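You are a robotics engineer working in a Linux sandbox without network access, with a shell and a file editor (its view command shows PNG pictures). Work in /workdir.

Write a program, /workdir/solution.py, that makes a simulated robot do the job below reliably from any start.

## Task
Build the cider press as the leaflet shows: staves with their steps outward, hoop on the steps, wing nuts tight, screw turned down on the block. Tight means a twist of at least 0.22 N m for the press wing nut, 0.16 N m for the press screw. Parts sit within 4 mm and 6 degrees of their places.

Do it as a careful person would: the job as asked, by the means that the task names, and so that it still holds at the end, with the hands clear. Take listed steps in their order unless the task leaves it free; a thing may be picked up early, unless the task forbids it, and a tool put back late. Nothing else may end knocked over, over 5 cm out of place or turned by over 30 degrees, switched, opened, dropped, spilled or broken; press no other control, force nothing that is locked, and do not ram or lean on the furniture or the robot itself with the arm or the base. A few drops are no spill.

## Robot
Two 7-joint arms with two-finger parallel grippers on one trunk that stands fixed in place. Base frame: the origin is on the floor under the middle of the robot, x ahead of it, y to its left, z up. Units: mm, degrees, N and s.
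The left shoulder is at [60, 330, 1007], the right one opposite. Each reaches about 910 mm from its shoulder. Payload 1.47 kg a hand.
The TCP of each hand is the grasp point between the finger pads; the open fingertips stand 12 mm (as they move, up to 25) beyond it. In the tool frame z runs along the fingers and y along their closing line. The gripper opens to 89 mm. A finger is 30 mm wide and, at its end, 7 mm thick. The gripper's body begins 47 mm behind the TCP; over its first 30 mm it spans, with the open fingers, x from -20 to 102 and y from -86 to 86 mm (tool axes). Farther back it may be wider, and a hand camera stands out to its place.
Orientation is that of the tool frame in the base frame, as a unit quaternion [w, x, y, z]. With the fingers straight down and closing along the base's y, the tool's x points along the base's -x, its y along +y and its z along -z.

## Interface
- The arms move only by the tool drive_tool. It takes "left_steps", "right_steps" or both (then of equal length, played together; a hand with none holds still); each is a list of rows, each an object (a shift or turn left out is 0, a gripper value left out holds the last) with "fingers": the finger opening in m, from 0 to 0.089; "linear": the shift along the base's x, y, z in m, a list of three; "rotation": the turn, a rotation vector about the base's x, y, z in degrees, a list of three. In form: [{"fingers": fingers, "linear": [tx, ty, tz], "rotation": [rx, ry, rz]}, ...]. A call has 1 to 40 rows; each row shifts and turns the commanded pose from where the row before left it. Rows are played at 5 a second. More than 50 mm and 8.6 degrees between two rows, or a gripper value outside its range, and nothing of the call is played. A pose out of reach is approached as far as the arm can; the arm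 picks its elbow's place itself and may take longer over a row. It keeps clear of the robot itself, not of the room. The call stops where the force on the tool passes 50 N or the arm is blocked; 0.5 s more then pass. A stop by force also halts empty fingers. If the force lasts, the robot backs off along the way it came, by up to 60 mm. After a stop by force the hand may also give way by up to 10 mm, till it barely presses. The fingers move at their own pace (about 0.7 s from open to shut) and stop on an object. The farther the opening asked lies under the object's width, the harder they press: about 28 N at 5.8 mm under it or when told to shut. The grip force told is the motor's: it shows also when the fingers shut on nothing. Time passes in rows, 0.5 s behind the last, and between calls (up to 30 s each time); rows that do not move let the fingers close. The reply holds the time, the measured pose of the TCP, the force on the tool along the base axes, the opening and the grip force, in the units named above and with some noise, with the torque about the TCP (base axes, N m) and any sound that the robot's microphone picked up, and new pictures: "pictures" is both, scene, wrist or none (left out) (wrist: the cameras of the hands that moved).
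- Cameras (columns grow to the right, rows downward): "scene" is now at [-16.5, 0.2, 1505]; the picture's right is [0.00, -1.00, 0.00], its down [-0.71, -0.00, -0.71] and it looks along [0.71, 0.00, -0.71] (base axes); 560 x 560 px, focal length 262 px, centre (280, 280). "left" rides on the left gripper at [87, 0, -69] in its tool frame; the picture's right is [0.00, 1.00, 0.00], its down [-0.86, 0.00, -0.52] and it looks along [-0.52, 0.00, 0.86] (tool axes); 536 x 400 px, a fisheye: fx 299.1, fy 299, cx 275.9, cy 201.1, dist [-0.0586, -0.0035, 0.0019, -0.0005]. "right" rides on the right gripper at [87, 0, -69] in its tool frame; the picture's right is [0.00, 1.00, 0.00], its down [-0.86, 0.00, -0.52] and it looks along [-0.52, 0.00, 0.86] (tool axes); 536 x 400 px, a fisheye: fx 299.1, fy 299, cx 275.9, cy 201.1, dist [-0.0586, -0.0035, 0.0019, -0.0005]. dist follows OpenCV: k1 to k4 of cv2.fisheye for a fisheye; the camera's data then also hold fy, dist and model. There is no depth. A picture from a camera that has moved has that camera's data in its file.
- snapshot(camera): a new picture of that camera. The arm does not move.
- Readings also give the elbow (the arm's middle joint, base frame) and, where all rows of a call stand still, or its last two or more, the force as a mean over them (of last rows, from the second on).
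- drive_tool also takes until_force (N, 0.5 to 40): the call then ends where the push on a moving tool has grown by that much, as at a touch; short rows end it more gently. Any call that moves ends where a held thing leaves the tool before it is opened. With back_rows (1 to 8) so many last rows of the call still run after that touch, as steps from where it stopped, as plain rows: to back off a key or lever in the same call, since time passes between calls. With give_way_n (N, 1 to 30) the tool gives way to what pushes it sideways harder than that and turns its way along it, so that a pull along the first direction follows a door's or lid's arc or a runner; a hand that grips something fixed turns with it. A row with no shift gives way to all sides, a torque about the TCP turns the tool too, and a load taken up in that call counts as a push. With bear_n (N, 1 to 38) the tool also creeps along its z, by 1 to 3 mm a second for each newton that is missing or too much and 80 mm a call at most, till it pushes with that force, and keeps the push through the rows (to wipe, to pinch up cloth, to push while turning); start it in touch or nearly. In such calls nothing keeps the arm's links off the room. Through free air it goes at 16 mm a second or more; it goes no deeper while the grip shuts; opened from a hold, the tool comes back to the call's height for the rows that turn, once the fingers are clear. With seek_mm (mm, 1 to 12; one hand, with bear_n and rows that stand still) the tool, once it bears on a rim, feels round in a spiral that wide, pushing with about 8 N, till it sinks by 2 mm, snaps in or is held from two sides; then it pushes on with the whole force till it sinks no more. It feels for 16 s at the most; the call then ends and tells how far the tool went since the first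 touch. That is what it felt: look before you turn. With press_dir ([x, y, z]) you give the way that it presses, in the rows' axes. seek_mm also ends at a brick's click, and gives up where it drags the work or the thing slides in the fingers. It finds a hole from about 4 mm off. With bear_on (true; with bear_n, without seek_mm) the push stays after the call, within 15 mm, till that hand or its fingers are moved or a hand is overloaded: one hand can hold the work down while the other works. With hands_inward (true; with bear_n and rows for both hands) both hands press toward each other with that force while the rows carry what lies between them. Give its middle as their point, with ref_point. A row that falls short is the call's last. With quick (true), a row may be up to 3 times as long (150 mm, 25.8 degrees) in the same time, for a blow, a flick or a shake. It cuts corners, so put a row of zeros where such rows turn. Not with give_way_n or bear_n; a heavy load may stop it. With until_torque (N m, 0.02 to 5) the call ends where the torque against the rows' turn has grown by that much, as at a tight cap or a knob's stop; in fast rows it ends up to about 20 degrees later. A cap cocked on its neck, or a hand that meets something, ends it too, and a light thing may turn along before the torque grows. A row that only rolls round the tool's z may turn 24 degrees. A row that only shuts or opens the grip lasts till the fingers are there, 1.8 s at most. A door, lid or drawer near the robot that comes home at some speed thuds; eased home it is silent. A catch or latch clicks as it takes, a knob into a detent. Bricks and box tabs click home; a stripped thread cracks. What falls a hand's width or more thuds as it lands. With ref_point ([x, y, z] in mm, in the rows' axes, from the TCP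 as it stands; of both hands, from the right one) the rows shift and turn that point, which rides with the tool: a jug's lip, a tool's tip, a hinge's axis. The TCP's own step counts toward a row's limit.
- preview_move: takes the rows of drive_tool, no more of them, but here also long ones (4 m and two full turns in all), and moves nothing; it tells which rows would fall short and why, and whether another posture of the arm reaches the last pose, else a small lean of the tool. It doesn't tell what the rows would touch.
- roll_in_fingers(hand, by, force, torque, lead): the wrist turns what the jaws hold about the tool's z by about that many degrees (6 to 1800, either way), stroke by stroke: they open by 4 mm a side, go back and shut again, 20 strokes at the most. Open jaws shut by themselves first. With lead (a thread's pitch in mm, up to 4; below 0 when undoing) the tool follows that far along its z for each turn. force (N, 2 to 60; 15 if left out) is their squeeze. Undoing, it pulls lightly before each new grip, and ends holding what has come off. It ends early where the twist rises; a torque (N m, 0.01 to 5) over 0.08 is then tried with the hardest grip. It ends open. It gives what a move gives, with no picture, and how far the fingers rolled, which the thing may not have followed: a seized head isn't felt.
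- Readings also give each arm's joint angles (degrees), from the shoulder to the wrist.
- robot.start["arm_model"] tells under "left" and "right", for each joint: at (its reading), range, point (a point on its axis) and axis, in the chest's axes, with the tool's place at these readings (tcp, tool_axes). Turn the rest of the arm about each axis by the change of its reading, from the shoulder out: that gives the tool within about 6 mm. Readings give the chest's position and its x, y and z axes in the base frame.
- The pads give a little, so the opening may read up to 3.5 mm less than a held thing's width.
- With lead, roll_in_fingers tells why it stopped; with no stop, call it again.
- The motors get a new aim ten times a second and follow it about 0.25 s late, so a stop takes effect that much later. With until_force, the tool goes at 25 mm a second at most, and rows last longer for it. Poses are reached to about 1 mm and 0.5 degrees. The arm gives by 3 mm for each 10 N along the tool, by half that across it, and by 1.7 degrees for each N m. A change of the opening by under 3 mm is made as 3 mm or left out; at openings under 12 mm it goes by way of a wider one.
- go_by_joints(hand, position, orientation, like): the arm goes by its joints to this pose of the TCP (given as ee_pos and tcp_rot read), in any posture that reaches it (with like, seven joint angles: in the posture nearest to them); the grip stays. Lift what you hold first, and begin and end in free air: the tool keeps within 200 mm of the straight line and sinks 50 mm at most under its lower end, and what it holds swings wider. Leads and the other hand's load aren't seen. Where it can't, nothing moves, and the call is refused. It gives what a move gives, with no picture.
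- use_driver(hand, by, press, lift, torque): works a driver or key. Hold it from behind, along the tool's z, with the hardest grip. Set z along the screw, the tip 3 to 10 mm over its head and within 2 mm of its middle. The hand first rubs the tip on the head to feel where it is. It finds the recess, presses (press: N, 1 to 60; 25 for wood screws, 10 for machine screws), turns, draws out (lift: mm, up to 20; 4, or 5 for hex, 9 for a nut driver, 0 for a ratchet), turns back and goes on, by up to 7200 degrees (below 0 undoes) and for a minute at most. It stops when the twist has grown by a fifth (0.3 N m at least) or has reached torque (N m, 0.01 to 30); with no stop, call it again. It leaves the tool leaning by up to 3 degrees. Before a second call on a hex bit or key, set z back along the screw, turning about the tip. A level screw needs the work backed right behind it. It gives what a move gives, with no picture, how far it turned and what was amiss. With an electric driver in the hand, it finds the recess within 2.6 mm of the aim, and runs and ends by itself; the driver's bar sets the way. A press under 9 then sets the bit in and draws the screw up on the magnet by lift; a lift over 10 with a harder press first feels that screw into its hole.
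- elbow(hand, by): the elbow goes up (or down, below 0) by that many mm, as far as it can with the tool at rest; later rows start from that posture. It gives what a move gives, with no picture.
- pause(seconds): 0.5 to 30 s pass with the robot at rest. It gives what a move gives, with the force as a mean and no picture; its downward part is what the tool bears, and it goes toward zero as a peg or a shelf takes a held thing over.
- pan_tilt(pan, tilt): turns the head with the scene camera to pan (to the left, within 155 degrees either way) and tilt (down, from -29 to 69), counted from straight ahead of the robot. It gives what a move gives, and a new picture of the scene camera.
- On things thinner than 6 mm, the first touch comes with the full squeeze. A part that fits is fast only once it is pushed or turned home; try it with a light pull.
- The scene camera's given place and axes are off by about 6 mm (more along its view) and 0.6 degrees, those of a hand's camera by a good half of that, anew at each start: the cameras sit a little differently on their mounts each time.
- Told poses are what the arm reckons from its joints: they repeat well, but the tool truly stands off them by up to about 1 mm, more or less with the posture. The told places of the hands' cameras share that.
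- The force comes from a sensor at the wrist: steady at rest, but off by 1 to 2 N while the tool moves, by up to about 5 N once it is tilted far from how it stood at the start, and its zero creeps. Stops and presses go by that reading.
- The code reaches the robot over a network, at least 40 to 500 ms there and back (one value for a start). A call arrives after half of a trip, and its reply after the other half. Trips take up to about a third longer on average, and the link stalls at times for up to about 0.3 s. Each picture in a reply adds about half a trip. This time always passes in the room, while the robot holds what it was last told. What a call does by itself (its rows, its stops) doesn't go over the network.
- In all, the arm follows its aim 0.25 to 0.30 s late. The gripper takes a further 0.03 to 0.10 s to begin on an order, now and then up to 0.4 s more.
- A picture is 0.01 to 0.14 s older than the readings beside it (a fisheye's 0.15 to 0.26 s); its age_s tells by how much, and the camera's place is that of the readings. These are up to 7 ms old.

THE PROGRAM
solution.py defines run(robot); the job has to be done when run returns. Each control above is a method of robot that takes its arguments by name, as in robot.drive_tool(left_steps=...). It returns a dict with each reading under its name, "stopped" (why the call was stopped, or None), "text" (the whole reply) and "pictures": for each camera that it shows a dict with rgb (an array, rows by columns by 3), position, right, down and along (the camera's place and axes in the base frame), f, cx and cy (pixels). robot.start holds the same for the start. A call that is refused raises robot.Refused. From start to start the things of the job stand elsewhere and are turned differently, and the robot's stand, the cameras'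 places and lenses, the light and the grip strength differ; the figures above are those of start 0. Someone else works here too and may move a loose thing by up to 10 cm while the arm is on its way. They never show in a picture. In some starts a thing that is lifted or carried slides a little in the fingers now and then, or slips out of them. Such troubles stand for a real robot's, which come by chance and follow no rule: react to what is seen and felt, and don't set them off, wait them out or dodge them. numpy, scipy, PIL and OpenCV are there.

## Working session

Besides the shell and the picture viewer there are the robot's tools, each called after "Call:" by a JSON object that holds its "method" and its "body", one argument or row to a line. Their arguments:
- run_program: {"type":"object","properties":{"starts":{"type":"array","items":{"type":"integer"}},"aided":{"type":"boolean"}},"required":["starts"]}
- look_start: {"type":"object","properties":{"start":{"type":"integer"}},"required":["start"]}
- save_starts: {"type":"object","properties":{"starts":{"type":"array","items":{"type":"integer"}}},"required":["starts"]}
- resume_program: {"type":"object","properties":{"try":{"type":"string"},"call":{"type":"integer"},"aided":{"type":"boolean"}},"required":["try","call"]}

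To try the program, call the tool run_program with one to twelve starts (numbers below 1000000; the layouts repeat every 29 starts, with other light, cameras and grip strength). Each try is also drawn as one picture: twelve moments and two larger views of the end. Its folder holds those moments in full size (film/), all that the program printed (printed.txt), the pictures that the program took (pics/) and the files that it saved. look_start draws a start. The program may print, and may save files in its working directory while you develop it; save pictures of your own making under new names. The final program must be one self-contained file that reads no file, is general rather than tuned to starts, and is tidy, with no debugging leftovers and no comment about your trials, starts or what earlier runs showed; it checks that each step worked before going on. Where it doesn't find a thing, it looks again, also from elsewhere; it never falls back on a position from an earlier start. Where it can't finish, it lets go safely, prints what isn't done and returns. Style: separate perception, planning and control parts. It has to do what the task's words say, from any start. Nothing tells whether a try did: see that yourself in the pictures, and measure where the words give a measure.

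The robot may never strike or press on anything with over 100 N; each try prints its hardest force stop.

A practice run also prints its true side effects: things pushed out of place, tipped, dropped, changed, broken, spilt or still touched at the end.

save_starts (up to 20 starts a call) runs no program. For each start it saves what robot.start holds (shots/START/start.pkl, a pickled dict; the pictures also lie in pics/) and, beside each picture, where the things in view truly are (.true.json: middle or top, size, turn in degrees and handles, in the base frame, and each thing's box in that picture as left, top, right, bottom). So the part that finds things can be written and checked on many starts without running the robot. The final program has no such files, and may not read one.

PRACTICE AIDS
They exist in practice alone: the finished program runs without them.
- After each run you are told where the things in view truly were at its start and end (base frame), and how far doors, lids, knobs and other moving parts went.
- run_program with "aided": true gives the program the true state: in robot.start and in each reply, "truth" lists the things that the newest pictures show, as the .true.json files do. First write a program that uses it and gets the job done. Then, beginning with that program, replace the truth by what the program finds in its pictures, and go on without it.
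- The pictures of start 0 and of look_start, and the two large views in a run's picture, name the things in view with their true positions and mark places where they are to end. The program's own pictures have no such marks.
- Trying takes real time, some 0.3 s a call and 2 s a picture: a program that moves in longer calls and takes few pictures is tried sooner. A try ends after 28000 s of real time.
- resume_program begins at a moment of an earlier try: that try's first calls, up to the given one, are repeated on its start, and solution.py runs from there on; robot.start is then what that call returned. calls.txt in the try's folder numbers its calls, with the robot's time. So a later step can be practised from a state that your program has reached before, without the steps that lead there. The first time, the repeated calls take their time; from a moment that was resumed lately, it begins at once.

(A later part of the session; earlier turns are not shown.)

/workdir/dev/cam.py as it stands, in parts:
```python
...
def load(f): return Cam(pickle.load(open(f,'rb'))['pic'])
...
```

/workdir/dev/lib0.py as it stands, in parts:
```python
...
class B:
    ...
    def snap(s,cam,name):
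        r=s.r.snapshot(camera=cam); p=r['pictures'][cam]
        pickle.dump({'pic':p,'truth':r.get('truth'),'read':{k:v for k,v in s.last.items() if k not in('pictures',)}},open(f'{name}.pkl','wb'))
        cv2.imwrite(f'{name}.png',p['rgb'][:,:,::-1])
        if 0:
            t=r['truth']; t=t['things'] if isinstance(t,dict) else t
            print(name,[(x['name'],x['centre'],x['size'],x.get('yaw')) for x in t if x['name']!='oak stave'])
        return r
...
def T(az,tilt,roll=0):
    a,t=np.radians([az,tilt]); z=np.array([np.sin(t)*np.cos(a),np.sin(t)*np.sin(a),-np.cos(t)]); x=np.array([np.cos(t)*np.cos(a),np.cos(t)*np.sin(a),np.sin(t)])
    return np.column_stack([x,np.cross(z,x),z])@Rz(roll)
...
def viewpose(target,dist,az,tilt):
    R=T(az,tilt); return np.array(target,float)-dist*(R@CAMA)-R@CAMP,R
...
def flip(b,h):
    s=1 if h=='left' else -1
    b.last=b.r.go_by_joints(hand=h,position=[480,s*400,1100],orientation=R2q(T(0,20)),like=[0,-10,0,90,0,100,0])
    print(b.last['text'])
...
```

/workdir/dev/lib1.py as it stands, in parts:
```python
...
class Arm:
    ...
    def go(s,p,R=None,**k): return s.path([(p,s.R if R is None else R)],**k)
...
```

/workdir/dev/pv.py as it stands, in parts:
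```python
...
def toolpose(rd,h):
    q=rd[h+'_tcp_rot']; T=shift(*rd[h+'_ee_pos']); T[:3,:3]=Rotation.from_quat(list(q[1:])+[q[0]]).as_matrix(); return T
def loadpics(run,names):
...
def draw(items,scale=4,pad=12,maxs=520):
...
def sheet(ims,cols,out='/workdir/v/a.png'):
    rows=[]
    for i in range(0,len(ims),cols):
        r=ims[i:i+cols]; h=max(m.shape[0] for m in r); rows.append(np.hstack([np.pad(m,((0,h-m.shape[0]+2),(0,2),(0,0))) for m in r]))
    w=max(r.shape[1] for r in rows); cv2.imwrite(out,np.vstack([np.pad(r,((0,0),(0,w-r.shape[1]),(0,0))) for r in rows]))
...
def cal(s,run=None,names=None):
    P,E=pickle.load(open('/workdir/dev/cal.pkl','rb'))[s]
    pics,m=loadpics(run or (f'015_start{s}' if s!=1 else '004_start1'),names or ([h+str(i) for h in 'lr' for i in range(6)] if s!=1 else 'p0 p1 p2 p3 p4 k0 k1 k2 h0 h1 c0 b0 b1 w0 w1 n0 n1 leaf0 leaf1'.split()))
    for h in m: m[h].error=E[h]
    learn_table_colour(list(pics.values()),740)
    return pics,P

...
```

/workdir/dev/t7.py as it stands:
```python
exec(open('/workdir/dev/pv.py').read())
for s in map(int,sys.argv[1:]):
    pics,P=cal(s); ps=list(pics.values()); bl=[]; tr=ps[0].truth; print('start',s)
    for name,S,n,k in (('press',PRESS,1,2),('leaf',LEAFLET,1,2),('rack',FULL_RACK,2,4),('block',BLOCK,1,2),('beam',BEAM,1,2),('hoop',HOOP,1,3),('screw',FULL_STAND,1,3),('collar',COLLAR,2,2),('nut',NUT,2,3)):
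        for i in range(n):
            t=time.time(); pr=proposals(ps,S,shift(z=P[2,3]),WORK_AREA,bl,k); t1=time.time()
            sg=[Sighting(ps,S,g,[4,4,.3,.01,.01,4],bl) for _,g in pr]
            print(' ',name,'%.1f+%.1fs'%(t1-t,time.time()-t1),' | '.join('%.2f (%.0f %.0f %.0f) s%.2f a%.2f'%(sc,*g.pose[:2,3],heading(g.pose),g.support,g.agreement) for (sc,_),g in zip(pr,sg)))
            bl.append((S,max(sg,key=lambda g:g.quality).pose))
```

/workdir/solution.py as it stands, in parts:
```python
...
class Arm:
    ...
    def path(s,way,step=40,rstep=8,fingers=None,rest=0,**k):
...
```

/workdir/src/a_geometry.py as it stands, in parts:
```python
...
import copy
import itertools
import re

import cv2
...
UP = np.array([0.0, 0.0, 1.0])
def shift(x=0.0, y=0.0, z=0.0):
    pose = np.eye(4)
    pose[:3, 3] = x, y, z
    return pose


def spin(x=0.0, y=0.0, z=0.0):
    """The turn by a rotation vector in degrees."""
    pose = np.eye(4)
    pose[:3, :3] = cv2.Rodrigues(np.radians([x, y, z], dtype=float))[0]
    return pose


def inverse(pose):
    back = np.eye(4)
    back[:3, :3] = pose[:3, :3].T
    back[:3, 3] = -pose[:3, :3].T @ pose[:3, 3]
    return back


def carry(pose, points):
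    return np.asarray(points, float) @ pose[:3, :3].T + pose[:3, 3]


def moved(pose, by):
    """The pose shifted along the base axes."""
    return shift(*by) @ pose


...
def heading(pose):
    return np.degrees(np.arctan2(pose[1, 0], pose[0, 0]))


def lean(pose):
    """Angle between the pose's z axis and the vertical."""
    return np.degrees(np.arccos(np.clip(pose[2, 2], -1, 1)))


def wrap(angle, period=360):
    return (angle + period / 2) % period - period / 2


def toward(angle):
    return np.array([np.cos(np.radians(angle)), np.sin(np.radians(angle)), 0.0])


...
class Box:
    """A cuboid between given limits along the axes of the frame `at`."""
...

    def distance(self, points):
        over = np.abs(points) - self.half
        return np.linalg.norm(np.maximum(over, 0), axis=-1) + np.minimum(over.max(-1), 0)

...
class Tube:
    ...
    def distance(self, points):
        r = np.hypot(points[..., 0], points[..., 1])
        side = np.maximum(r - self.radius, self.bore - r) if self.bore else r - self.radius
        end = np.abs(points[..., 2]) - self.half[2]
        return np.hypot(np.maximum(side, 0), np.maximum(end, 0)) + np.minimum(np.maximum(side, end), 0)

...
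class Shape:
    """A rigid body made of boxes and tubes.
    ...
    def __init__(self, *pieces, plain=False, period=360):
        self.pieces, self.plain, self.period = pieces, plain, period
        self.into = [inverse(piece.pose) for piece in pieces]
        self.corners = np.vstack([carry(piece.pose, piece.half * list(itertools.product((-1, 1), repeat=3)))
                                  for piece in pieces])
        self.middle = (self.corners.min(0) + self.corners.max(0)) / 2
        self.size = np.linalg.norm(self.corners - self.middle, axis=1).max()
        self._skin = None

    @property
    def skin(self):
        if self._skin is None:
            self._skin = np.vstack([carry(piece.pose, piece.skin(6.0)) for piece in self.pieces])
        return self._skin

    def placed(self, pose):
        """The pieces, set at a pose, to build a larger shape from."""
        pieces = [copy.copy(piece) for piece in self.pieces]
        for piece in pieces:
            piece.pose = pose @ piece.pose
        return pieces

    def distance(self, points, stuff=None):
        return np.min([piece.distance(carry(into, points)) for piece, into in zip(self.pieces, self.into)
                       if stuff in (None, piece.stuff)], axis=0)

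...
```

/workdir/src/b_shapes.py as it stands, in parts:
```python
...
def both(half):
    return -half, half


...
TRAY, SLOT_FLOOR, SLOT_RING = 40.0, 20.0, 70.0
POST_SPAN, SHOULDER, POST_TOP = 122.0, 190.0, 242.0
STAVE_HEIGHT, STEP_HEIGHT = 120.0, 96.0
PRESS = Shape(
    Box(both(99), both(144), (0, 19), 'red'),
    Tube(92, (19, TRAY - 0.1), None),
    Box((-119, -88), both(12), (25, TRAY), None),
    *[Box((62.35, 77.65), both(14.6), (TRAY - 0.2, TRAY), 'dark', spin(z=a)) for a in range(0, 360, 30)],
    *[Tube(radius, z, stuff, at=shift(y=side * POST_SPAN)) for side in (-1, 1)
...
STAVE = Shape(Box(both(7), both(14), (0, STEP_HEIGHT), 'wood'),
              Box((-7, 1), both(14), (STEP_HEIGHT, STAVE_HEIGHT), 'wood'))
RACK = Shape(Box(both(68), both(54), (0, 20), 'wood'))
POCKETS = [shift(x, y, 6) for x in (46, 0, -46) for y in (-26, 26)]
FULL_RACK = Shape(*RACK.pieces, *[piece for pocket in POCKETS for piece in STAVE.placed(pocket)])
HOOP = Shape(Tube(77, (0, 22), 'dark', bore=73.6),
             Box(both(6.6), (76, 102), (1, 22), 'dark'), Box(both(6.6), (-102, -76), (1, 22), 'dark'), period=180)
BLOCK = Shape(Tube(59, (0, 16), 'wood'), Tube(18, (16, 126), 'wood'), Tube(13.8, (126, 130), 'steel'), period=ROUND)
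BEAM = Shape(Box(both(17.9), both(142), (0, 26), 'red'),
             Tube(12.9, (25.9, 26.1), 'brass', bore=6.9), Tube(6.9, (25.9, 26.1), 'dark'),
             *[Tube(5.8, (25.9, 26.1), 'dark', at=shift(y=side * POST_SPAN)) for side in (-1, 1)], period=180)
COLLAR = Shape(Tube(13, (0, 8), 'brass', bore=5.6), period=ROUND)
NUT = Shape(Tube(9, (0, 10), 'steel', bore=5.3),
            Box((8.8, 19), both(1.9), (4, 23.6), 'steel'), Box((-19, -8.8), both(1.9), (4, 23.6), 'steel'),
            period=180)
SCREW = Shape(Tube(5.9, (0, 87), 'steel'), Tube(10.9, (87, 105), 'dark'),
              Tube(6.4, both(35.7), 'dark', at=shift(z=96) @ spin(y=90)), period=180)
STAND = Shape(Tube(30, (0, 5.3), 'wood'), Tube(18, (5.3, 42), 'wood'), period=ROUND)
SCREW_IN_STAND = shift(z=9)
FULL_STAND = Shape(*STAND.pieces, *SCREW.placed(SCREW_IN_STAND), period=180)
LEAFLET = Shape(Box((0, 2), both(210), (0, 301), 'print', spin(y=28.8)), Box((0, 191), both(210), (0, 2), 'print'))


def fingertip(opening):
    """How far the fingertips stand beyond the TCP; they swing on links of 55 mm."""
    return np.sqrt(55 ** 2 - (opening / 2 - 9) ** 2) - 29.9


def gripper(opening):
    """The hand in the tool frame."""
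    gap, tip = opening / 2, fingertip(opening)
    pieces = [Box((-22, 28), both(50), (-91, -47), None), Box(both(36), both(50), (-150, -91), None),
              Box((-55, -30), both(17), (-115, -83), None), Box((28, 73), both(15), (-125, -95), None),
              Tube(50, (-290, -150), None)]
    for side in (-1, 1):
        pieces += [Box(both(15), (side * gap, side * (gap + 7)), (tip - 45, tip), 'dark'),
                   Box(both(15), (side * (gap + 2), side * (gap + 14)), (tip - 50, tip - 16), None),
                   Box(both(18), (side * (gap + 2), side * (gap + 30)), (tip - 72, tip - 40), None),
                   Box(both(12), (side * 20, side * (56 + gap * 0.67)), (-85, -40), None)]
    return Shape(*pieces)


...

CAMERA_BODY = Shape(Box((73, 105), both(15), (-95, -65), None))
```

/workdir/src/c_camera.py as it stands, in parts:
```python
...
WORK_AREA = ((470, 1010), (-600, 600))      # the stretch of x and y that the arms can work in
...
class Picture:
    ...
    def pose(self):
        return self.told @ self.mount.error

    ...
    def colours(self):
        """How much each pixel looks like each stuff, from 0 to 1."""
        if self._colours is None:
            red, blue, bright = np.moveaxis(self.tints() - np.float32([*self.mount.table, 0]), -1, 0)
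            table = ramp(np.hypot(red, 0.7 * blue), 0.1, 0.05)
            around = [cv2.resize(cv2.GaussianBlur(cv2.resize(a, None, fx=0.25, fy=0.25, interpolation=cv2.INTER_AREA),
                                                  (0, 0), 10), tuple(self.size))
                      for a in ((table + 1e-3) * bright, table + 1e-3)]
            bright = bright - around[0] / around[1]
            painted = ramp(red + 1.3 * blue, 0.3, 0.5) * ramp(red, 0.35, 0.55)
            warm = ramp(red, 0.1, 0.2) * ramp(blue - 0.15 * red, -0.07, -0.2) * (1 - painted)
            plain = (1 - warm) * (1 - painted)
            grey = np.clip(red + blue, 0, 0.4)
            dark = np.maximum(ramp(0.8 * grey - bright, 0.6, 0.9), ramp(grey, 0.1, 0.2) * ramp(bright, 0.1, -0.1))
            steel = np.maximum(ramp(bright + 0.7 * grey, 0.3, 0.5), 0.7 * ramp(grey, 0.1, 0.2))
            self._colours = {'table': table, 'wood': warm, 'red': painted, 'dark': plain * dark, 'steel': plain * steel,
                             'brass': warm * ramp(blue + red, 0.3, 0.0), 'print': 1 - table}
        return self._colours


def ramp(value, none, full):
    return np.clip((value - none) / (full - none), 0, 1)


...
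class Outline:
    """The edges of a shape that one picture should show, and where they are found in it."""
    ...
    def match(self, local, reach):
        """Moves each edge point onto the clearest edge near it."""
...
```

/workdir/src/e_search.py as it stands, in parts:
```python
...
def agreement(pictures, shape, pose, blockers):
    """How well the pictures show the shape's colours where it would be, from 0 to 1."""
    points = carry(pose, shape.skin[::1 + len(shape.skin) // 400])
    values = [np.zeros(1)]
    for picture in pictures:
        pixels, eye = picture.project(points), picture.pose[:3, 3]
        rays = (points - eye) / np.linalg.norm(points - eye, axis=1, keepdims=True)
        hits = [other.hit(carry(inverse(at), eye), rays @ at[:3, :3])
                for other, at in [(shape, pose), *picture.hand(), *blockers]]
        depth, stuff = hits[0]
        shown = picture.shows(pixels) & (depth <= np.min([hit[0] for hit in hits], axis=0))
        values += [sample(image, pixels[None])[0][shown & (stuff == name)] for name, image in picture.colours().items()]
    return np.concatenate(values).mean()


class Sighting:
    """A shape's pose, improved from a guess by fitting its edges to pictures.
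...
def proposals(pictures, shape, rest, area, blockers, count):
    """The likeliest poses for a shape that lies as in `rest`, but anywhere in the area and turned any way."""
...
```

```bash
cd /workdir
python3 - <<'E'
s=open('src/c_camera.py').read()
s=s.replace("""            self._colours = {'table': table, 'wood': warm, 'red': painted, 'dark': plain * dark, 'steel': plain * steel,
                             'brass': warm * ramp(blue + red, 0.3, 0.0), 'print': 1 - table}""","""            self._colours = {'table': table, 'print': 1 - table, 'wood': warm, 'brass': warm, 'red': painted,
                             'dark': plain * dark, 'steel': plain * steel}""")
open('src/c_camera.py','w').write(s)
s=open('src/a_geometry.py').read()
s=s.replace("import itertools\nimport re\n","import functools\nimport itertools\n")
s=s.replace('''        self._skin = None

    @property
    def skin(self):
        if self._skin is None:
            self._skin = np.vstack([carry(piece.pose, piece.skin(6.0)) for piece in self.pieces])
        return self._skin
''','''        self.skins = {}

    def skin(self, step=6.0):
        """Points all over the surface, about one step apart."""
        if step not in self.skins:
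            points = np.vstack([carry(piece.pose, piece.skin(step)) for piece in self.pieces])
            self.skins[step] = points[self.distance(points) > -1]
        return self.skins[step]

    def gap(self, points, far):
        """Distance to the nearest of the points, or `far` if none is nearer."""
        near = ((points > self.corners.min(0) - max(far, 0)) & (points < self.corners.max(0) + max(far, 0))).all(1)
        return min(far, self.distance(points[near]).min()) if near.any() else far
''')
s=s.replace('''    def distance(self, points, stuff=None):
        return np.min([piece.distance(carry(into, points)) for piece, into in zip(self.pieces, self.into)
                       if stuff in (None, piece.stuff)], axis=0)''','''    def distance(self, points):
        return np.min([piece.distance(carry(into, points)) for piece, into in zip(self.pieces, self.into)], axis=0)''')
open('src/a_geometry.py','w').write(s)
s=open('src/e_search.py').read()
s=s.replace("    points = carry(pose, shape.skin[::1 + len(shape.skin) // 400])","    points = carry(pose, shape.skin(round(2 + shape.size / 12)))")
open('src/e_search.py','w').write(s)
s=open('src/b_shapes.py').read()
s=s.replace('''def gripper(opening):
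    """The hand in the tool frame."""
    gap, tip''','''def gripper(opening):
    """The hand in the tool frame."""
    return gripper_in_whole_mm(round(opening))


@functools.lru_cache(maxsize=None)
def gripper_in_whole_mm(opening):
    gap, tip''')
s=s.replace("""CAMERA_BODY = Shape(Box((73, 105), both(15), (-95, -65), None))""","""@functools.lru_cache(maxsize=None)
def whole_hand(opening):
    return Shape(*gripper(opening).pieces, Box((73, 105), both(15), (-95, -65), None))""")
open('src/b_shapes.py','w').write(s)
E
cat > src/f_bench.py <<'E'


# ======================================================================================
# Perception: what stands where
# ======================================================================================

STANDING = (4, 4, 0.3, 0.01, 0.01, 4)       # spread of a guess for a thing that stands on the table
SURE = 0.2                                  # least quality of a sighting that is believed


class Trouble(Exception):
    """A step did not go as planned."""


class Thing:
    def __init__(self, shape, pose):
        self.shape, self.pose = shape, pose
        self.fitted = False

    @property
    def middle(self):
        return carry(self.pose, self.shape.middle)


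class Bench:
    """The table and all that is known to be on it."""

    def __init__(self, press):
        self.press = Thing(PRESS, press)
        self.height = press[2, 3]
        self.things = [self.press]

    def loose(self, shape):
        return [thing for thing in self.things if thing.shape is shape and not thing.fitted]

    def blockers(self, *skip):
        return [(thing.shape, thing.pose) for thing in self.things if thing not in skip]

    def around(self, point, reach, skip=()):
        return [thing for thing in self.things
                if thing not in skip and np.linalg.norm(thing.middle - point) < reach + thing.shape.size]

    def room(self, shape, pose, skip=(), far=60.0, step=10.0):
        """How far a shape at a pose stays from the table and from the things."""
        points = carry(pose, shape.skin(step))
        least = min(far, points[:, 2].min() - self.height)
        for thing in self.around(carry(pose, shape.middle), shape.size + far, skip):
            least = thing.shape.gap(carry(inverse(thing.pose), points), least)
        return least

    def fine_room(self, shape, pose, skip=(), far=12.0):
        """The same, exact enough for fingers that reach in between parts."""
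        least = self.room(shape, pose, skip, far, 3.0)
        for thing in self.around(pose[:3, 3], 80, skip) if least > 0 else ():
            least = shape.gap(carry(inverse(pose) @ thing.pose, thing.shape.skin()), least)
        return least

    def find(self, pictures, shape, area=WORK_AREA, rests=(np.eye(4),), count=3):
        """The best sighting of a further thing of this shape in the area, or None."""
        blockers = self.blockers()
        guesses = [guess for rest in rests
                   for guess in proposals(pictures, shape, shift(z=self.height) @ rest, area, blockers, count)]
        guesses = sorted(guesses, key=lambda guess: -guess[0])[:count]
        sightings = [Sighting(pictures, shape, pose, STANDING, blockers) for _, pose in guesses]
        sightings = [seen for seen in sightings
                     if seen.quality > SURE and self.room(shape, seen.pose, far=0, step=4.0) > -2]
        return max(sightings, key=lambda seen: seen.quality, default=None)

    def take_stock(self, pictures, wanted):
        """Looks for each shape that is wanted, large ones first, and returns those not found."""
        missing = []
        for shape in sorted(wanted, key=lambda shape: -shape.size):
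            seen = self.find(pictures, shape, count=4 if shape is FULL_RACK else 2)
            if seen is None:
                missing.append(shape)
            else:
                self.things += [Thing(part, seen.pose @ at) for part, at in CONTENTS.get(shape, [(shape, np.eye(4))])]
        return missing


def find_press(pictures, height):
    """The pose of the press with its long side across the robot's view, or None."""
    guesses = proposals(pictures, PRESS, shift(z=height), WORK_AREA, [], 2)
    seen = max((Sighting(pictures, PRESS, pose, (5, 5, 5, 0.01, 0.01, 3), []) for _, pose in guesses),
               key=lambda seen: seen.support)
    turn = heading(seen.pose)
    return seen.pose @ spin(z=wrap(turn, 180) - turn) if seen.support > 0.35 else None
E
cat > src/g_planning.py <<'E'


# ======================================================================================
# Planning: reach and routes
# ======================================================================================

SHOULDERS = {'left': np.array([60.0, 330.0, 1007.0]), 'right': np.array([60.0, -330.0, 1007.0])}
FULL_STRETCH = 641.0        # from the shoulder to the wrist
FULL_TWIST = 200.0          # of the hand, from the arm's own direction
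FULL_OPENING = 89.0
CAMERA_PLACE, CAMERA_AXIS = np.array([87.0, 0.0, -69.0]), np.array([-0.517, 0.0, 0.856])


def aimed(direction, tilt):
    """A tool that points down, tilted toward a direction, with its camera on that side."""
    return spin(z=direction) @ spin(y=-tilt) @ spin(x=180)


def view_of(target, distance, direction, tilt):
    """The tool's pose from which its camera looks at a point."""
    turn = aimed(direction, tilt)
    return moved(turn, target - carry(turn, distance * CAMERA_AXIS + CAMERA_PLACE))


def stretch(side, pose):
    """Distance from the shoulder to the wrist joint, which stands off the tool's axis."""
    line = pose[:3, 3] - 247 * pose[:3, 2] - SHOULDERS[side]
    along = line @ pose[:3, 2]
    return np.hypot(along, np.linalg.norm(line - along * pose[:3, 2]) - 76)


def bearing(side, point):
    line = point[:2] - SHOULDERS[side][:2]
    return np.degrees(np.arctan2(line[1], line[0]))


def state_of(side, pose):
    """A tool pose as x, y, z, the hand's direction and two numbers for its lean.

    The direction is counted from the arm's, so a straight line between two states never
    takes the last joint past its end.
    """
    axis = np.cross(-UP, pose[:3, 2])
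    angle = np.degrees(np.arctan2(np.linalg.norm(axis), -pose[2, 2]))
    tilt = axis * angle / (np.linalg.norm(axis) + 1e-9)
    ahead = bearing(side, pose[:3, 3])
    return np.r_[pose[:3, 3], ahead + wrap(heading(spin(*-tilt) @ pose) - ahead), tilt[:2]]


def pose_of(state):
    return shift(*state[:3]) @ spin(*state[4:]) @ aimed(state[3], 0)


def strain(side, pose):
    """What it costs an arm to hold a pose: 0 for an easy one, infinite out of reach."""
    reach, state = stretch(side, pose), state_of(side, pose)
    twist = abs(state[3] - bearing(side, state))
    if not 250 < reach < FULL_STRETCH:
        return np.inf
    return (max(0, reach - 600) / 20) ** 2 + (max(0, twist - 150) / 25) ** 2


def travel(a, b):
    """About the longest way that a point of the hand goes between two states."""
    return np.linalg.norm(b[:3] - a[:3]) + 2.0 * abs(b[3] - a[3]) + 3.5 * np.linalg.norm(b[4:] - a[4:])


class Router:
    """Finds a way through free air for a hand and its load."""
    MARGIN = 14.0

    def __init__(self, bench, side, body, skip, start, goal):
        self.bench, self.side, self.body, self.skip = bench, side, body, skip
        self.start, self.goal = state_of(side, start), state_of(side, goal)
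        self.ends = [(end, self.room(end), stretch(side, pose_of(end))) for end in (self.start, self.goal)]

    def room(self, state):
        return self.bench.room(self.body, pose_of(state), self.skip)

    def slack(self, state):
        """Room beyond the margin, which is smaller near an end that has little room itself."""
        if stretch(self.side, pose_of(state)) > max(FULL_STRETCH, *(end[2] + 1 for end in self.ends)):
            return -1
        return self.room(state) - min(self.MARGIN, *(room - 1 + 0.12 * travel(state, end) for end, room, _ in self.ends))

    def advance(self, a, b):
        """The state farthest toward b that a straight move from a reaches, and whether it is b."""
        length, gone, safe = travel(a, b) + 1e-6, 0.0, a
        while True:
            state = a + (b - a) * gone / length
            slack = self.slack(state)
            if slack < 0 or gone == length:
                return (safe, False) if slack < 0 else (b, True)
            safe, gone = state, min(length, gone + 4 + 0.8 * slack)

    def grow(self, dice):
        """Two trees of straight moves grow from the ends till they meet; gives the states between."""
        trees = [[[self.start]], [[self.goal]]]
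        for count in range(500):
            mine, other = trees[count % 2], trees[1 - count % 2]
            scale = dice.choice([15, 40, 90])
            base = self.start + (self.goal - self.start) * dice.random() if scale > 50 else mine[dice.integers(len(mine))][-1]
            target = base + scale * (dice.normal(size=6) * [1, 1, 0.8, 0.15, 0.08, 0.08] + [-0.3, 0, 0.5, 0, 0, 0])
            branch = min(mine, key=lambda way: travel(way[-1], target))
            state = self.advance(branch[-1], target)[0]
            if travel(branch[-1], state) > 8:
                mine.append(branch + [state])
                facing = min(other, key=lambda way: travel(way[-1], state))
                if self.advance(state, facing[-1])[1]:
                    return (mine[-1] + facing[::-1])[::1 - 2 * (count % 2)]
        return None

    def shorten(self, way, dice):
        for _ in range(25 if len(way) > 2 else 0):
            k = dice.integers(1, len(way) - 1)
            if self.advance(way[k - 1], way[k + 1])[1]:
                del way[k]
                if len(way) == 2:
                    break
            else:
                share = dice.random()
                nearer = way[k] + 0.4 * (share * way[k - 1] + (1 - share) * way[k + 1] - way[k])
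                if self.advance(way[k - 1], nearer)[1] and self.advance(nearer, way[k + 1])[1]:
                    way[k] = nearer
        return way

    def way(self, seed=0):
        """The corners of a free way, as states, or None."""
        if self.advance(self.start, self.goal)[1]:
            return [self.start, self.goal]
        dice = np.random.default_rng(seed)
        way = self.grow(dice)
        return way and self.shorten(way, dice)

    def poses(self, way):
        """A pose for each row: short rows where there is little room, and a rest at each corner."""
        poses = []
        for a, b in zip(way, way[1:]):
            move, share = b - a, 0.0
            longest = 1 / max(np.linalg.norm(move[:3]) / 45, (abs(move[3]) + np.linalg.norm(move[4:])) / 8, 1)
            while share < 1:
                room = min(self.room(a + move * min(1, share + ahead)) for ahead in (0, longest))
                share = min(1, share + min(longest, (8 + room) / (travel(a, b) + 1e-6)))
                poses.append(pose_of(a + move * share))
            poses += [poses[-1]] * (1 if self.room(b) > 30 else 2)
        return poses


# ======================================================================================
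# Planning: grips and moves
# ======================================================================================

class Grip:
    """A way to hold a part: the tool in the part's frame, with the fingertips' middle at a point."""

    def __init__(self, point, direction, tilt, width, opening, cost=0.0):
        self.pose = moved(aimed(direction, tilt) @ shift(z=-fingertip(width)), point)
        self.width, self.opening, self.cost = width, opening, cost


def stave_grips():
    for tilt in range(-45, 50, 5):
        cost = abs(tilt - 18) / 40 + max(0, abs(tilt) - 35) / 10
        depth = min(14, 22.5 - 15 * abs(np.sin(np.radians(tilt))))
        for direction, ahead, less in itertools.product((-90, 90), (0, 3, 6), (0, 3)):
            point = [-3, 0, STAVE_HEIGHT - depth + less] + np.sign(tilt) * ahead * toward(direction)
            yield Grip(point, direction, tilt, 8, 20, cost + abs(ahead - 3) / 10 + less / 5)
        for direction in (0, 180):
            point = [-2, 0, STAVE_HEIGHT - 26] + 12 * np.tan(np.radians(tilt)) * toward(direction)
            yield Grip(point, direction, tilt, 28, 42, cost + 1)


def hoop_grips():
    for around, side, tilt in itertools.product(range(0, 360, 10), (-1, 1), range(10, 50, 5)):
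        if abs(wrap(around - 90, 180)) > 25:
            direction, sine = around + side * 90, np.sin(np.radians(tilt))
            point = 74.8 * toward(around) + (22 - 14 + 15 * sine) * UP + 8 * sine * toward(direction)
            yield Grip(point, direction, tilt, 5, 24, tilt / 30)


def block_grips():
    for direction, tilt in itertools.product(range(0, 360, 15), (25, 30, 35, 40)):
        yield Grip(6 * toward(direction) + 110 * UP, direction, tilt, 36, 60, tilt / 40)


def beam_grips():
    for direction, tilt, ahead in itertools.product((-90, 90), range(40, 62, 2), (0, 5, 10, 15)):
        point = ahead * toward(direction) + (1.7 + 15 * np.sin(np.radians(tilt))) * UP
        yield Grip(point, direction, tilt, 36, 56, abs(ahead - 10) / 10)


def collar_grips():
    for direction, tilt in itertools.product(range(0, 360, 15), (10, 13, 16)):
        yield Grip((1.2 + 15 * np.sin(np.radians(tilt))) * UP, direction, tilt, 26, 42, tilt / 10)


def nut_grips():
    for direction, tilt in itertools.product((0, 180), (-20, -15, 10, 15, 20)):
        yield Grip((11 + 15 * abs(np.sin(np.radians(tilt)))) * UP, direction, tilt, 4, 26, abs(tilt - 12) / 10)


def screw_grips():
    for direction, tilt in itertools.product((0, 180), (28, 33, 38)):
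        yield Grip(6 * toward(direction) + 86 * UP, direction, tilt, 22, 44, tilt / 30)


class Kind:
    """How the parts of one shape are handled.

    entry: how far over its seat a part first meets what guides it; drop: from how far over the
    seat it may be let go; pitch: spacing of the tries at a hole that it missed; lift: how far
    it must rise to be free of its holder; turns: the turns about its seat's z that will do.
    """

    def __init__(self, name, shape, grips, entry, pitch, drop=0, lift=25, turns=range(0, 360, 15)):
        self.name, self.shape, self.grips = name, shape, list(grips)
        self.entry, self.pitch, self.drop, self.lift, self.turns = entry, pitch, drop, lift, turns


KINDS = {kind.shape: kind for kind in (
    Kind('stave', STAVE, stave_grips(), entry=TRAY - SLOT_FLOOR, pitch=1.5, lift=30, turns=[0]),
    Kind('hoop', HOOP, hoop_grips(), entry=STAVE_HEIGHT - STEP_HEIGHT, pitch=1.5, drop=18, turns=[0, 180]),
    Kind('block', BLOCK, block_grips(), entry=100, pitch=4),
    Kind('crossbeam', BEAM, beam_grips(), entry=POST_TOP - SHOULDER, pitch=1.2, drop=16, turns=[0, 180]),
    Kind('collar', COLLAR, collar_grips(), entry=26, pitch=1.0),
    Kind('wing nut', NUT, nut_grips(), entry=9, pitch=0.8),
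    Kind('screw', SCREW, screw_grips(), entry=31.5, pitch=1.0, lift=48))}

HOVER = 12.0        # a part waits so far over its entry while the camera checks it
APPROACH = 45.0     # the open hand waits so far over its grip


class Move:
    """One arm takes a thing with a grip and brings it to a seat, letting go `drop` over it."""

    def __init__(self, side, thing, grip, seat, entry):
        self.side, self.thing, self.grip, self.seat, self.entry = side, thing, grip, seat, entry
        self.kind = KINDS[thing.shape]
        self.drop = 0.0


def tightness(room):
    return np.inf if room < 0.8 else 4 / room


class Mover:
    """Weighs the ways to take things and to set them down, as the bench stands now."""

    def __init__(self, bench):
        self.bench = bench
        self.known = {}

    def room(self, opening, tool, skip):
        key = (round(opening), id(skip), *np.round(tool[:3].ravel(), 2))
        if key not in self.known:
            self.known[key] = self.bench.fine_room(whole_hand(round(opening)), tool, [skip])
        return self.known[key]

    def taking(self, side, thing, grip, closely):
        """The cost of taking a thing; what the hand might touch counts only when weighed closely."""
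        tool = thing.pose @ grip.pose
        cost = strain(side, tool) + strain(side, moved(tool, max(APPROACH, KINDS[thing.shape].lift) * UP))
        for opening, rise in ((grip.opening, 0), (grip.width, 0), (grip.opening, APPROACH)) if closely else ():
            if cost < np.inf:
                cost += tightness(self.room(opening, moved(tool, rise * UP), thing)) / 2
        return cost

    def setting(self, move, closely):
        """The cost of setting a thing on its seat; weighed closely, it also settles the drop."""
        tool, top = move.seat @ move.grip.pose, move.entry + HOVER
        cost = strain(move.side, moved(tool, move.kind.drop * UP)) + strain(move.side, moved(tool, top * UP))
        if cost == np.inf or not closely:
            return cost
        opening = move.grip.width + 5
        drops = np.arange(0, min(move.kind.drop, move.entry) + 1, 2.0)
        costs = [tightness(self.room(opening, moved(tool, drop * UP), move.thing)) + drop / 4 for drop in drops]
        move.drop = drops[np.argmin(costs)]
        cost += min(costs)
        for rise in ((top + move.drop) / 2, top):
            if cost < np.inf:
                cost += tightness(self.room(opening, moved(tool, rise * UP), move.thing)) / 2
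        return cost

    def cost(self, move, closely):
        cost = move.grip.cost + self.setting(move, closely)
        return cost if cost == np.inf else cost + self.taking(move.side, move.thing, move.grip, closely)

    def best(self, things, seats, entry, count=3):
        """The cheapest few moves that bring one of the things to one of the seats."""
        moves = []
        for side, grip in itertools.product(SHOULDERS, KINDS[things[0].shape].grips):
            taken = [(self.taking(side, thing, grip, False), thing) for thing in things]
            for seat in seats if min(cost for cost, _ in taken) < np.inf else ():
                cost = grip.cost + self.setting(Move(side, things[0], grip, seat, entry), False)
                moves += [(cost + more, Move(side, thing, grip, seat, entry)) for more, thing in taken if cost + more < np.inf]
        good = []
        for least, move in sorted(moves, key=lambda pair: pair[0]):
            if len(good) >= count and least + 1.2 >= good[count - 1][0]:
                break
            cost = self.cost(move, True)
            if cost < np.inf:
                good = sorted(good + [(cost, move)], key=lambda pair: pair[0])
        return good[:count]
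E
python3 - <<'E'
s=open('/workdir/src/b_shapes.py').read()
s=s.replace("""FULL_RACK = Shape(*RACK.pieces, *[piece for pocket in POCKETS for piece in STAVE.placed(pocket)])
""","")
s=s.replace("""SCREW_IN_STAND = shift(z=9)
FULL_STAND = Shape(*STAND.pieces, *SCREW.placed(SCREW_IN_STAND), period=180)
""","")
s=s.replace("POCKETS = [shift(x, y, 6) for x in (46, 0, -46) for y in (-26, 26)]\n","")
s=s.replace("\n\ndef fingertip","""
IN_RACK = [(RACK, shift())] + [(STAVE, shift(x, y, 6)) for x in (46, 0, -46) for y in (-26, 26)]
IN_STAND = [(STAND, shift()), (SCREW, shift(z=9))]
FULL_RACK = Shape(*[piece for shape, at in IN_RACK for piece in shape.placed(at)])
FULL_STAND = Shape(*[piece for shape, at in IN_STAND for piece in shape.placed(at)], period=180)
CONTENTS = {FULL_RACK: IN_RACK, FULL_STAND: IN_STAND}


def fingertip""",1)
open('/workdir/src/b_shapes.py','w').write(s)
E
cat > dev/t9.py <<'E'
exec(open('/workdir/dev/pv.py').read())
import os
def seats_of(P):
    out=[(STAVE,spin(z=a)@shift(70,0,20)) for a in (0,30,60,90,120,150,-30,-60,-90,-120,-150,180)]
    out+=[(HOOP,shift(z=116)),(BLOCK,shift(z=40)),(BEAM,shift(z=190))]+[(COLLAR,shift(0,s*122,216)) for s in(1,-1)]+[(NUT,shift(0,s*122,233)) for s in(1,-1)]+[(SCREW,shift(z=184.5))]
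    return [(s,P@q) for s,q in out]
names={v:k for k,v in globals().items() if isinstance(v,Shape)}
def bench_of(s):
    f=f'/workdir/dev/bench{s}.pkl'
    if not os.path.exists(f):
        pics,P=cal(s); b=Bench(P); print('missing',b.take_stock(list(pics.values()),[LEAFLET,FULL_RACK,FULL_RACK,BLOCK,BEAM,HOOP,FULL_STAND,COLLAR,COLLAR,NUT,NUT]))
        pickle.dump([(names[t.shape],t.pose) for t in b.things],open(f,'wb'))
    L=pickle.load(open(f,'rb')); b=Bench(L[0][1]); b.things+=[Thing(globals()[n],p) for n,p in L[1:]]; return b
if __name__=='__main__':
  for s in map(int,sys.argv[1:]):
    b=bench_of(s); print('start',s)
    for S,seat in seats_of(b.press.pose):
        k=KINDS[S]; t=time.time(); M=Mover(b); g=M.best(b.loose(S),[seat@spin(z=a) for a in k.turns],k.entry,1); t1=time.time()
        if not g: print(k.name,round(heading(seat)),'NONE %.1fs'%(t1-t)); th=b.loose(S)[0]; th.pose=seat; th.fitted=True; continue
        c,m=g[0]; a=m.thing.pose@m.grip.pose; z=m.seat@m.grip.pose; sa,sz=state_of(m.side,a),state_of(m.side,z)
        body=Shape(*whole_hand(round(m.grip.width)).pieces,*S.placed(inverse(m.grip.pose)))
        R=Router(b,m.side,body,[m.thing],moved(a,k.lift*UP),moved(z,(k.entry+HOVER)*UP)); w=R.way(); t2=time.time()
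        print(k.name,round(heading(seat)),m.side,'c%.1f'%c,m.thing.pose[:2,3].round(),'h%.0f>%.0f tilt%.0f w%d'%(sa[3],sz[3],np.degrees(np.arcsin(a[2,0])),m.grip.width),'st%.0f/%.0f'%(stretch(m.side,a),stretch(m.side,moved(z,(k.entry+HOVER)*UP))),'room%.1f/%.1f'%(M.room(m.grip.opening,a,m.thing),M.room(m.grip.width+5,moved(z,m.drop*UP),m.thing)),'drop',m.drop,'way',w and (len(w),len(R.poses(w))),'%.1f+%.1fs'%(t1-t,t2-t1))
        m.thing.pose=m.seat; m.thing.fitted=True
E
python3 dev/t9.py 0 5
```

```text
missing []
start 0
stave 0 left c6.6 [565. 287.] h2>-180 tilt-35 w28 st601/622 room3.0/12.0 drop 0.0 way (5, 46) 1.1+2.5s
stave 30 NONE 4.5s
stave 60 NONE 6.9s
stave 90 left c2.1 [567. 235.] h92>-0 tilt35 w8 st507/526 room12.0/7.1 drop 0.0 way (3, 27) 4.3+2.4s
stave 120 left c2.0 [611. 289.] h92>30 tilt20 w8 st508/589 room12.0/5.3 drop 0.0 way (4, 24) 6.7+1.0s
stave 150 right c2.0 [ 619. -208.] h91>60 tilt20 w8 st498/590 room12.0/5.3 drop 0.0 way (3, 20) 3.7+3.2s
stave -30 NONE 2.9s
stave -60 NONE 3.1s
stave -90 left c2.1 [657. 291.] h-88>-0 tilt35 w8 st534/593 room12.0/7.1 drop 0.0 way (4, 36) 1.8+1.4s
stave -120 right c2.0 [ 666. -259.] h-89>-30 tilt20 w8 st564/598 room12.0/5.3 drop 0.0 way (3, 22) 2.4+2.8s
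stave -150 left c2.0 [613. 237.] h-88>-60 tilt20 w8 st486/581 room12.0/5.3 drop 0.0 way (3, 19) 1.9+2.6s
stave 180 left c3.2 [658. 239.] h-88>-90 tilt15 w8 st534/609 room12.0/2.1 drop 0.0 way (3, 17) 2.1+2.3s
hoop 0 left c8.3 [781. 311.] h39>40 tilt40 w5 st484/562 room7.2/2.9 drop 18.0 way None 22.7+7.1s
block 0 right c2.0 [ 861. -224.] h13>15 tilt35 w36 st598/582 room12.0/12.0 drop 0.0 way (3, 18) 0.2+3.7s
crossbeam 0 left c12.1 [569.  22.] h-96>-90 tilt50 w36 st472/641 room3.5/3.1 drop 8.0 way (4, 19) 4.1+2.0s
collar 0 left c8.3 [679. 446.] h120>-30 tilt16 w26 st583/613 room2.0/1.6 drop 0.0 way (3, 30) 1.1+1.5s
collar 0 right c7.4 [ 594. -392.] h-120>30 tilt16 w26 st496/617 room2.7/1.6 drop 0.0 way (3, 31) 0.5+1.6s
wing nut 0 left c2.4 [600. 393.] h96>-0 tilt20 w4 st474/599 room10.8/5.3 drop 0.0 way (3, 23) 0.2+1.7s
wing nut 0 right c2.5 [ 723. -255.] h77>15 tilt20 w4 st567/600 room7.4/5.3 drop 0.0 way (3, 18) 0.1+2.6s
screw 0 NONE 0.0s
missing []
start 5
stave 0 left c5.3 [546. 286.] h-172>0 tilt40 w28 st599/609 room3.0/12.0 drop 0.0 way (4, 46) 1.2+2.3s
stave 30 NONE 4.7s
stave 60 NONE 5.9s
stave 90 left c2.1 [599. 242.] h98>0 tilt35 w8 st549/527 room12.0/7.1 drop 0.0 way (3, 26) 3.3+3.4s
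stave 120 left c2.0 [637. 300.] h98>30 tilt20 w8 st541/590 room12.0/5.3 drop 0.0 way (5, 33) 6.5+1.6s
stave 150 right c2.0 [ 573. -191.] h68>60 tilt20 w8 st418/591 room12.0/5.3 drop 0.0 way (3, 16) 5.5+2.6s
stave -30 NONE 3.7s
stave -60 NONE 6.2s
stave -90 right c2.3 [ 596. -257.] h-112>0 tilt30 w8 st560/553 room11.9/6.4 drop 0.0 way (4, 33) 2.5+2.6s
stave -120 right c2.0 [ 615. -208.] h-112>-30 tilt20 w8 st566/599 room12.0/5.3 drop 0.0 way (3, 21) 1.7+5.4s
stave -150 right c8.4 [ 638. -274.] h-112>-60 tilt20 w8 st569/639 room12.0/5.3 drop 0.0 way (4, 21) 1.8+1.6s
stave -180 right c3.3 [ 658. -226.] h68>90 tilt20 w8 st501/608 room12.0/2.5 drop 0.0 way (3, 19) 2.3+2.8s
hoop 0 left c8.3 [854. 333.] h-20>-40 tilt40 w5 st555/519 room7.1/2.9 drop 18.0 way None 17.4+6.8s
block 0 right c1.9 [ 775. -220.] h-1>30 tilt30 w36 st532/601 room12.0/12.0 drop 0.0 way (5, 31) 0.2+3.2s
crossbeam 0 left c12.7 [562.  21.] h-93>-90 tilt52 w36 st459/640 room3.1/3.8 drop 10.0 way (3, 16) 3.7+2.3s
collar 0 NONE 1.0s
collar 0 NONE 0.2s
wing nut 0 left c2.4 [654. 373.] h81>0 tilt20 w4 st505/600 room10.5/5.3 drop 0.0 way (3, 21) 0.1+2.0s
wing nut 0 NONE 0.3s
screw 0 right c2.4 [ 748. -420.] h-83>30 tilt33 w22 st599/606 room12.0/12.0 drop 0.0 way (3, 30) 0.1+2.1s
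```

```bash
cd /workdir && cat > dev/t10.py <<'E'
__name__='x'; exec(open('/workdir/dev/t9.py').read())
b=bench_of(0); S=seats_of(b.press.pose); st=b.loose(STAVE)
for i in range(3):
    if i:
      for g in KINDS[STAVE].grips:
        z=S[i][1]@g.pose; top=moved(z,32*UP)
        if stretch('left',top)<655 and g.cost<2 and g.width==8 and abs(g.cost-(abs(round(np.degrees(np.arcsin(z[2,0])))-18)/40+max(0,abs(round(np.degrees(np.arcsin(z[2,0]))))-35)/10))<.01:
            H=whole_hand(13); worst=min(((min(p.distance(carry(inv,carry(inverse(z)@t.pose,t.shape.skin(3.)))).min() for t in [t]),k,names[t.shape]) for t in b.things if t is not st[i] and t in b.around(z[:3,3],150) for k,(p,inv) in enumerate(zip(H.pieces,H.into))))
            print(i,'h%.0f t%.0f'%(state_of('left',z)[3],np.degrees(np.arcsin(z[2,0]))),'st %.0f %.0f'%(stretch('left',z),stretch('left',top)),'room %.1f %.1f'%(b.fine_room(H,z,[st[i]]),b.fine_room(H,top,[st[i]])),worst)
    st[i].pose=S[i][1]
E
python3 dev/t10.py
```

```text
1 h120 t-40 st 604 607 room -3.4 -4.0 (np.float64(-24.84893081105824), 1, 'PRESS')
1 h120 t-35 st 616 620 room -5.7 -3.8 (np.float64(-17.560517842409553), 1, 'PRESS')
1 h120 t-30 st 630 634 room -7.5 -4.2 (np.float64(-13.993147673772881), 3, 'PRESS')
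1 h120 t-25 st 645 650 room -7.4 -4.2 (np.float64(-13.993147673772768), 3, 'PRESS')
1 h-60 t25 st 645 650 room -4.5 3.4 (np.float64(-3.9695984154440325), 2, 'PRESS')
1 h-60 t30 st 630 634 room -4.6 -4.6 (np.float64(-10.098993615952736), 2, 'PRESS')
1 h-60 t35 st 616 620 room -6.7 -4.7 (np.float64(-17.560517842409553), 1, 'PRESS')
1 h-60 t40 st 604 607 room -7.7 -4.2 (np.float64(-24.848930811058253), 1, 'PRESS')
1 h-60 t45 st 593 595 room -7.8 -4.3 (np.float64(-29.353941613725965), 1, 'PRESS')
2 h150 t-40 st 537 539 room -7.5 -4.0 (np.float64(-17.890616990605537), 0, 'PRESS')
2 h150 t-35 st 553 556 room -8.1 -4.6 (np.float64(-16.33804841207136), 0, 'PRESS')
2 h150 t-30 st 570 574 room -7.8 -4.3 (np.float64(-16.3380484120714), 1, 'PRESS')
2 h150 t-25 st 590 595 room -4.5 -4.4 (np.float64(-16.19642564286977), 1, 'PRESS')
2 h150 t-20 st 611 616 room -4.6 -0.9 (np.float64(-14.940827652842643), 1, 'PRESS')
2 h150 t-15 st 633 639 room -4.1 7.3 (np.float64(-9.026766641964372), 1, 'PRESS')
2 h-30 t15 st 633 639 room -4.1 12.0 (np.float64(-9.026766641964386), 1, 'PRESS')
2 h-30 t20 st 611 616 room -3.6 4.7 (np.float64(-14.940827652842728), 1, 'PRESS')
2 h-30 t25 st 590 595 room -4.6 -2.4 (np.float64(-16.19642564286991), 1, 'PRESS')
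2 h-30 t30 st 570 574 room -4.5 -4.5 (np.float64(-16.338048412071345), 1, 'PRESS')
2 h-30 t35 st 553 556 room -8.0 -4.5 (np.float64(-16.174529869743765), 1, 'PRESS')
2 h-30 t40 st 537 539 room -7.5 -4.0 (np.float64(-16.338048412071387), 0, 'PRESS')
2 h-30 t45 st 524 525 room -8.0 -4.5 (np.float64(-18.70342784753099), 0, 'PRESS')
```

```bash
cd /workdir && cat > dev/e13.py <<'E'
def run(robot):
    b=B(robot); flip(b,'left'); flip(b,'right'); L=Arm(b,'left'); A=Arm(b,'right')
    c=np.array([560,-60,1130.])
    A.go(c-70*Z,T(0,0),fingers=13)
    p,R=viewpose(c+10*Z,290,-90,121); L.go([480,400,1150],T(-90,60)); L.go(p,R,rest=3)
    for i,a in enumerate((0,-45,-90,45,90)):
        A.go(A.p,T(a,0),rest=3); b.snap('left',f'g{i}')
    A.go(A.p,T(0,0)); A.go(c+[0,-20,10],T(90,65),rest=3); b.snap('left','g5')
E
cat dev/lib0.py dev/lib1.py dev/e13.py > solution.py
```

```text
(no output)
```

Call:
{"method": "run_program", "body": {
  "starts": [1]
}}

```text
start 1: the program ran to its end; ended at 37 s after 18 calls; force stops 0; side effects: none; picture: runs/016_start1/film.png
truly, at the start (base frame, mm): oak stave middle [551.0, 302.0, 806.0], turned -92.0 degrees; oak stave middle [597.0, 301.0, 806.0], turned -92.0 degrees; oak stave middle [643.0, 299.0, 806.0], turned -92.0 degrees; oak stave middle [549.0, 250.0, 806.0], turned -92.0 degrees; oak stave middle [595.0, 249.0, 806.0], turned -92.0 degrees; oak stave middle [641.0, 247.0, 806.0], turned -92.0 degrees; oak stave middle [599.0, -189.0, 806.0], turned -113.0 degrees; oak stave middle [642.0, -208.0, 806.0], turned -113.0 degrees; oak stave middle [684.0, -226.0, 806.0], turned -113.0 degrees; oak stave middle [579.0, -237.0, 806.0], turned -113.0 degrees; oak stave middle [621.0, -255.0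, 806.0], turned -113.0 degrees; oak stave middle [663.0, -274.0, 806.0], turned -113.0 degrees; basket hoop middle [793.0, 288.0, 751.0], turned -92.0 degrees; pressing block middle [803.0, -237.0, 805.0], turned -86.0 degrees; crossbeam middle [558.0, 33.0, 753.0], turned -101.0 degrees; brass collar middle [582.0, 400.0, 744.0], turned -59.0 degrees
truly, at the end (base frame, mm): oak stave middle [551.0, 302.0, 806.0], turned -92.0 degrees; oak stave middle [597.0, 301.0, 806.0], turned -92.0 degrees; oak stave middle [643.0, 299.0, 806.0], turned -92.0 degrees; oak stave middle [549.0, 250.0, 806.0], turned -92.0 degrees; oak stave middle [595.0, 249.0, 806.0], turned -92.0 degrees; oak stave middle [641.0, 247.0, 806.0], turned -92.0 degrees; oak stave middle [599.0, -189.0, 806.0], turned -113.0 degrees; oak stave middle [642.0, -208.0, 806.0], turned -113.0 degrees; oak stave middle [684.0, -226.0, 806.0], turned -113.0 degrees; oak stave middle [579.0, -237.0, 806.0], turned -113.0 degrees; oak stave middle [621.0, -255.0, 806.0], turned -113.0 degrees; oak stave middle [663.0, -274.0, 806.0], turned -113.0 degrees; basket hoop middle [793.0, 288.0, 751.0], turned -92.0 degrees; pressing block middle [803.0, -237.0, 805.0], turned -86.0 degrees; crossbeam middle [558.0, 33.0, 753.0], turned -101.0 degrees; brass collar middle [582.0, 400.0, 744.0], turned -59.0 degrees
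time: 3.2
left_ee_pos: [480.0, 400.2, 1099.9]
left_tcp_rot: [-0.001, 0.985, -0.001, 0.174]
left_contact_force: [-0.1, -0.3, 0.5]
left_wrist_torque: [0.05, 0.0, 0.02]
left_grip_width: 88.8
left_grasp_force: 0.0
left_joint angles: [-37.9, -27.9, 21.0, 126.0, 17.7, 61.9, -23.5]
left_elbow: [-1.9, 257.9, 1289.0]
right_ee_pos: [461.6, -654.4, 1121.5]
right_tcp_rot: [0.0, 0.0, 1.0, 0.0]
right_contact_force: [-0.1, 0.0, 0.4]
right_wrist_torque: [0.01, -0.02, -0.01]
right_grip_width: 88.8
right_grasp_force: 0.1
right_joint angles: [-11.9, 10.4, -31.2, 80.4, 5.4, 90.7, 137.4]
right_elbow: [150.2, -377.0, 1286.9]
chest position: [0.0, -0.1, 1007.0]
chest axes: [[1.0, 0.0, 0.0], [0.0, 1.0, 0.0], [0.0, 0.0, 1.0]]
head pan, tilt: [3.9, 42.4]
time: 6.6
left_ee_pos: [480.0, 399.8, 1099.8]
left_tcp_rot: [0.0, 0.985, 0.0, 0.174]
left_contact_force: [0.3, -0.2, 0.2]
left_wrist_torque: [0.02, 0.04, 0.0]
left_grip_width: 88.8
left_grasp_force: 0.2
left_joint angles: [-37.8, -27.8, 20.9, 125.9, 17.7, 61.9, -23.4]
left_elbow: [-1.9, 257.9, 1289.0]
right_ee_pos: [479.8, -400.0, 1100.0]
right_tcp_rot: [-0.002, 0.985, 0.0, 0.175]
right_contact_force: [-0.1, 0.7, 0.0]
right_wrist_torque: [-0.09, -0.02, -0.03]
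right_grip_width: 88.8
right_grasp_force: 0.0
right_joint angles: [29.3, -31.5, -31.5, 126.0, -17.3, 61.8, 4.4]
right_elbow: [-27.0, -409.9, 1279.8]
chest position: [0.0, -0.1, 1007.0]
chest axes: [[1.0, 0.0, 0.0], [0.0, 1.0, 0.0], [0.0, 0.0, 1.0]]
head pan, tilt: [3.9, 42.4]
```

```bash
cd /workdir && cat > dev/t11.py <<'E'
exec(open('/workdir/dev/pv.py').read())
pics,m=loadpics('016_start1',[f'g{i}' for i in range(6)]); m['left'].error=pickle.load(open('dev/cal.pkl','rb'))[1][1]['left']
ims=[]
for k,p in pics.items():
    T=toolpose(pickle.load(open(f'runs/016_start1/{k}.pkl','rb'))['read'],'right')
    H=whole_hand(13); S=Shape(*H.placed(np.eye(4)))
    for q in S.pieces: q.stuff='dark'
    o=Outline(p,S,T,[],spacing=3); L=inverse(p.pose)@T; o.match(L,2); ims.append(draw([(o,L)],pad=10,maxs=760,scale=3))
sheet(ims,3)
E
python3 dev/t11.py
```

```text
(no output)
```

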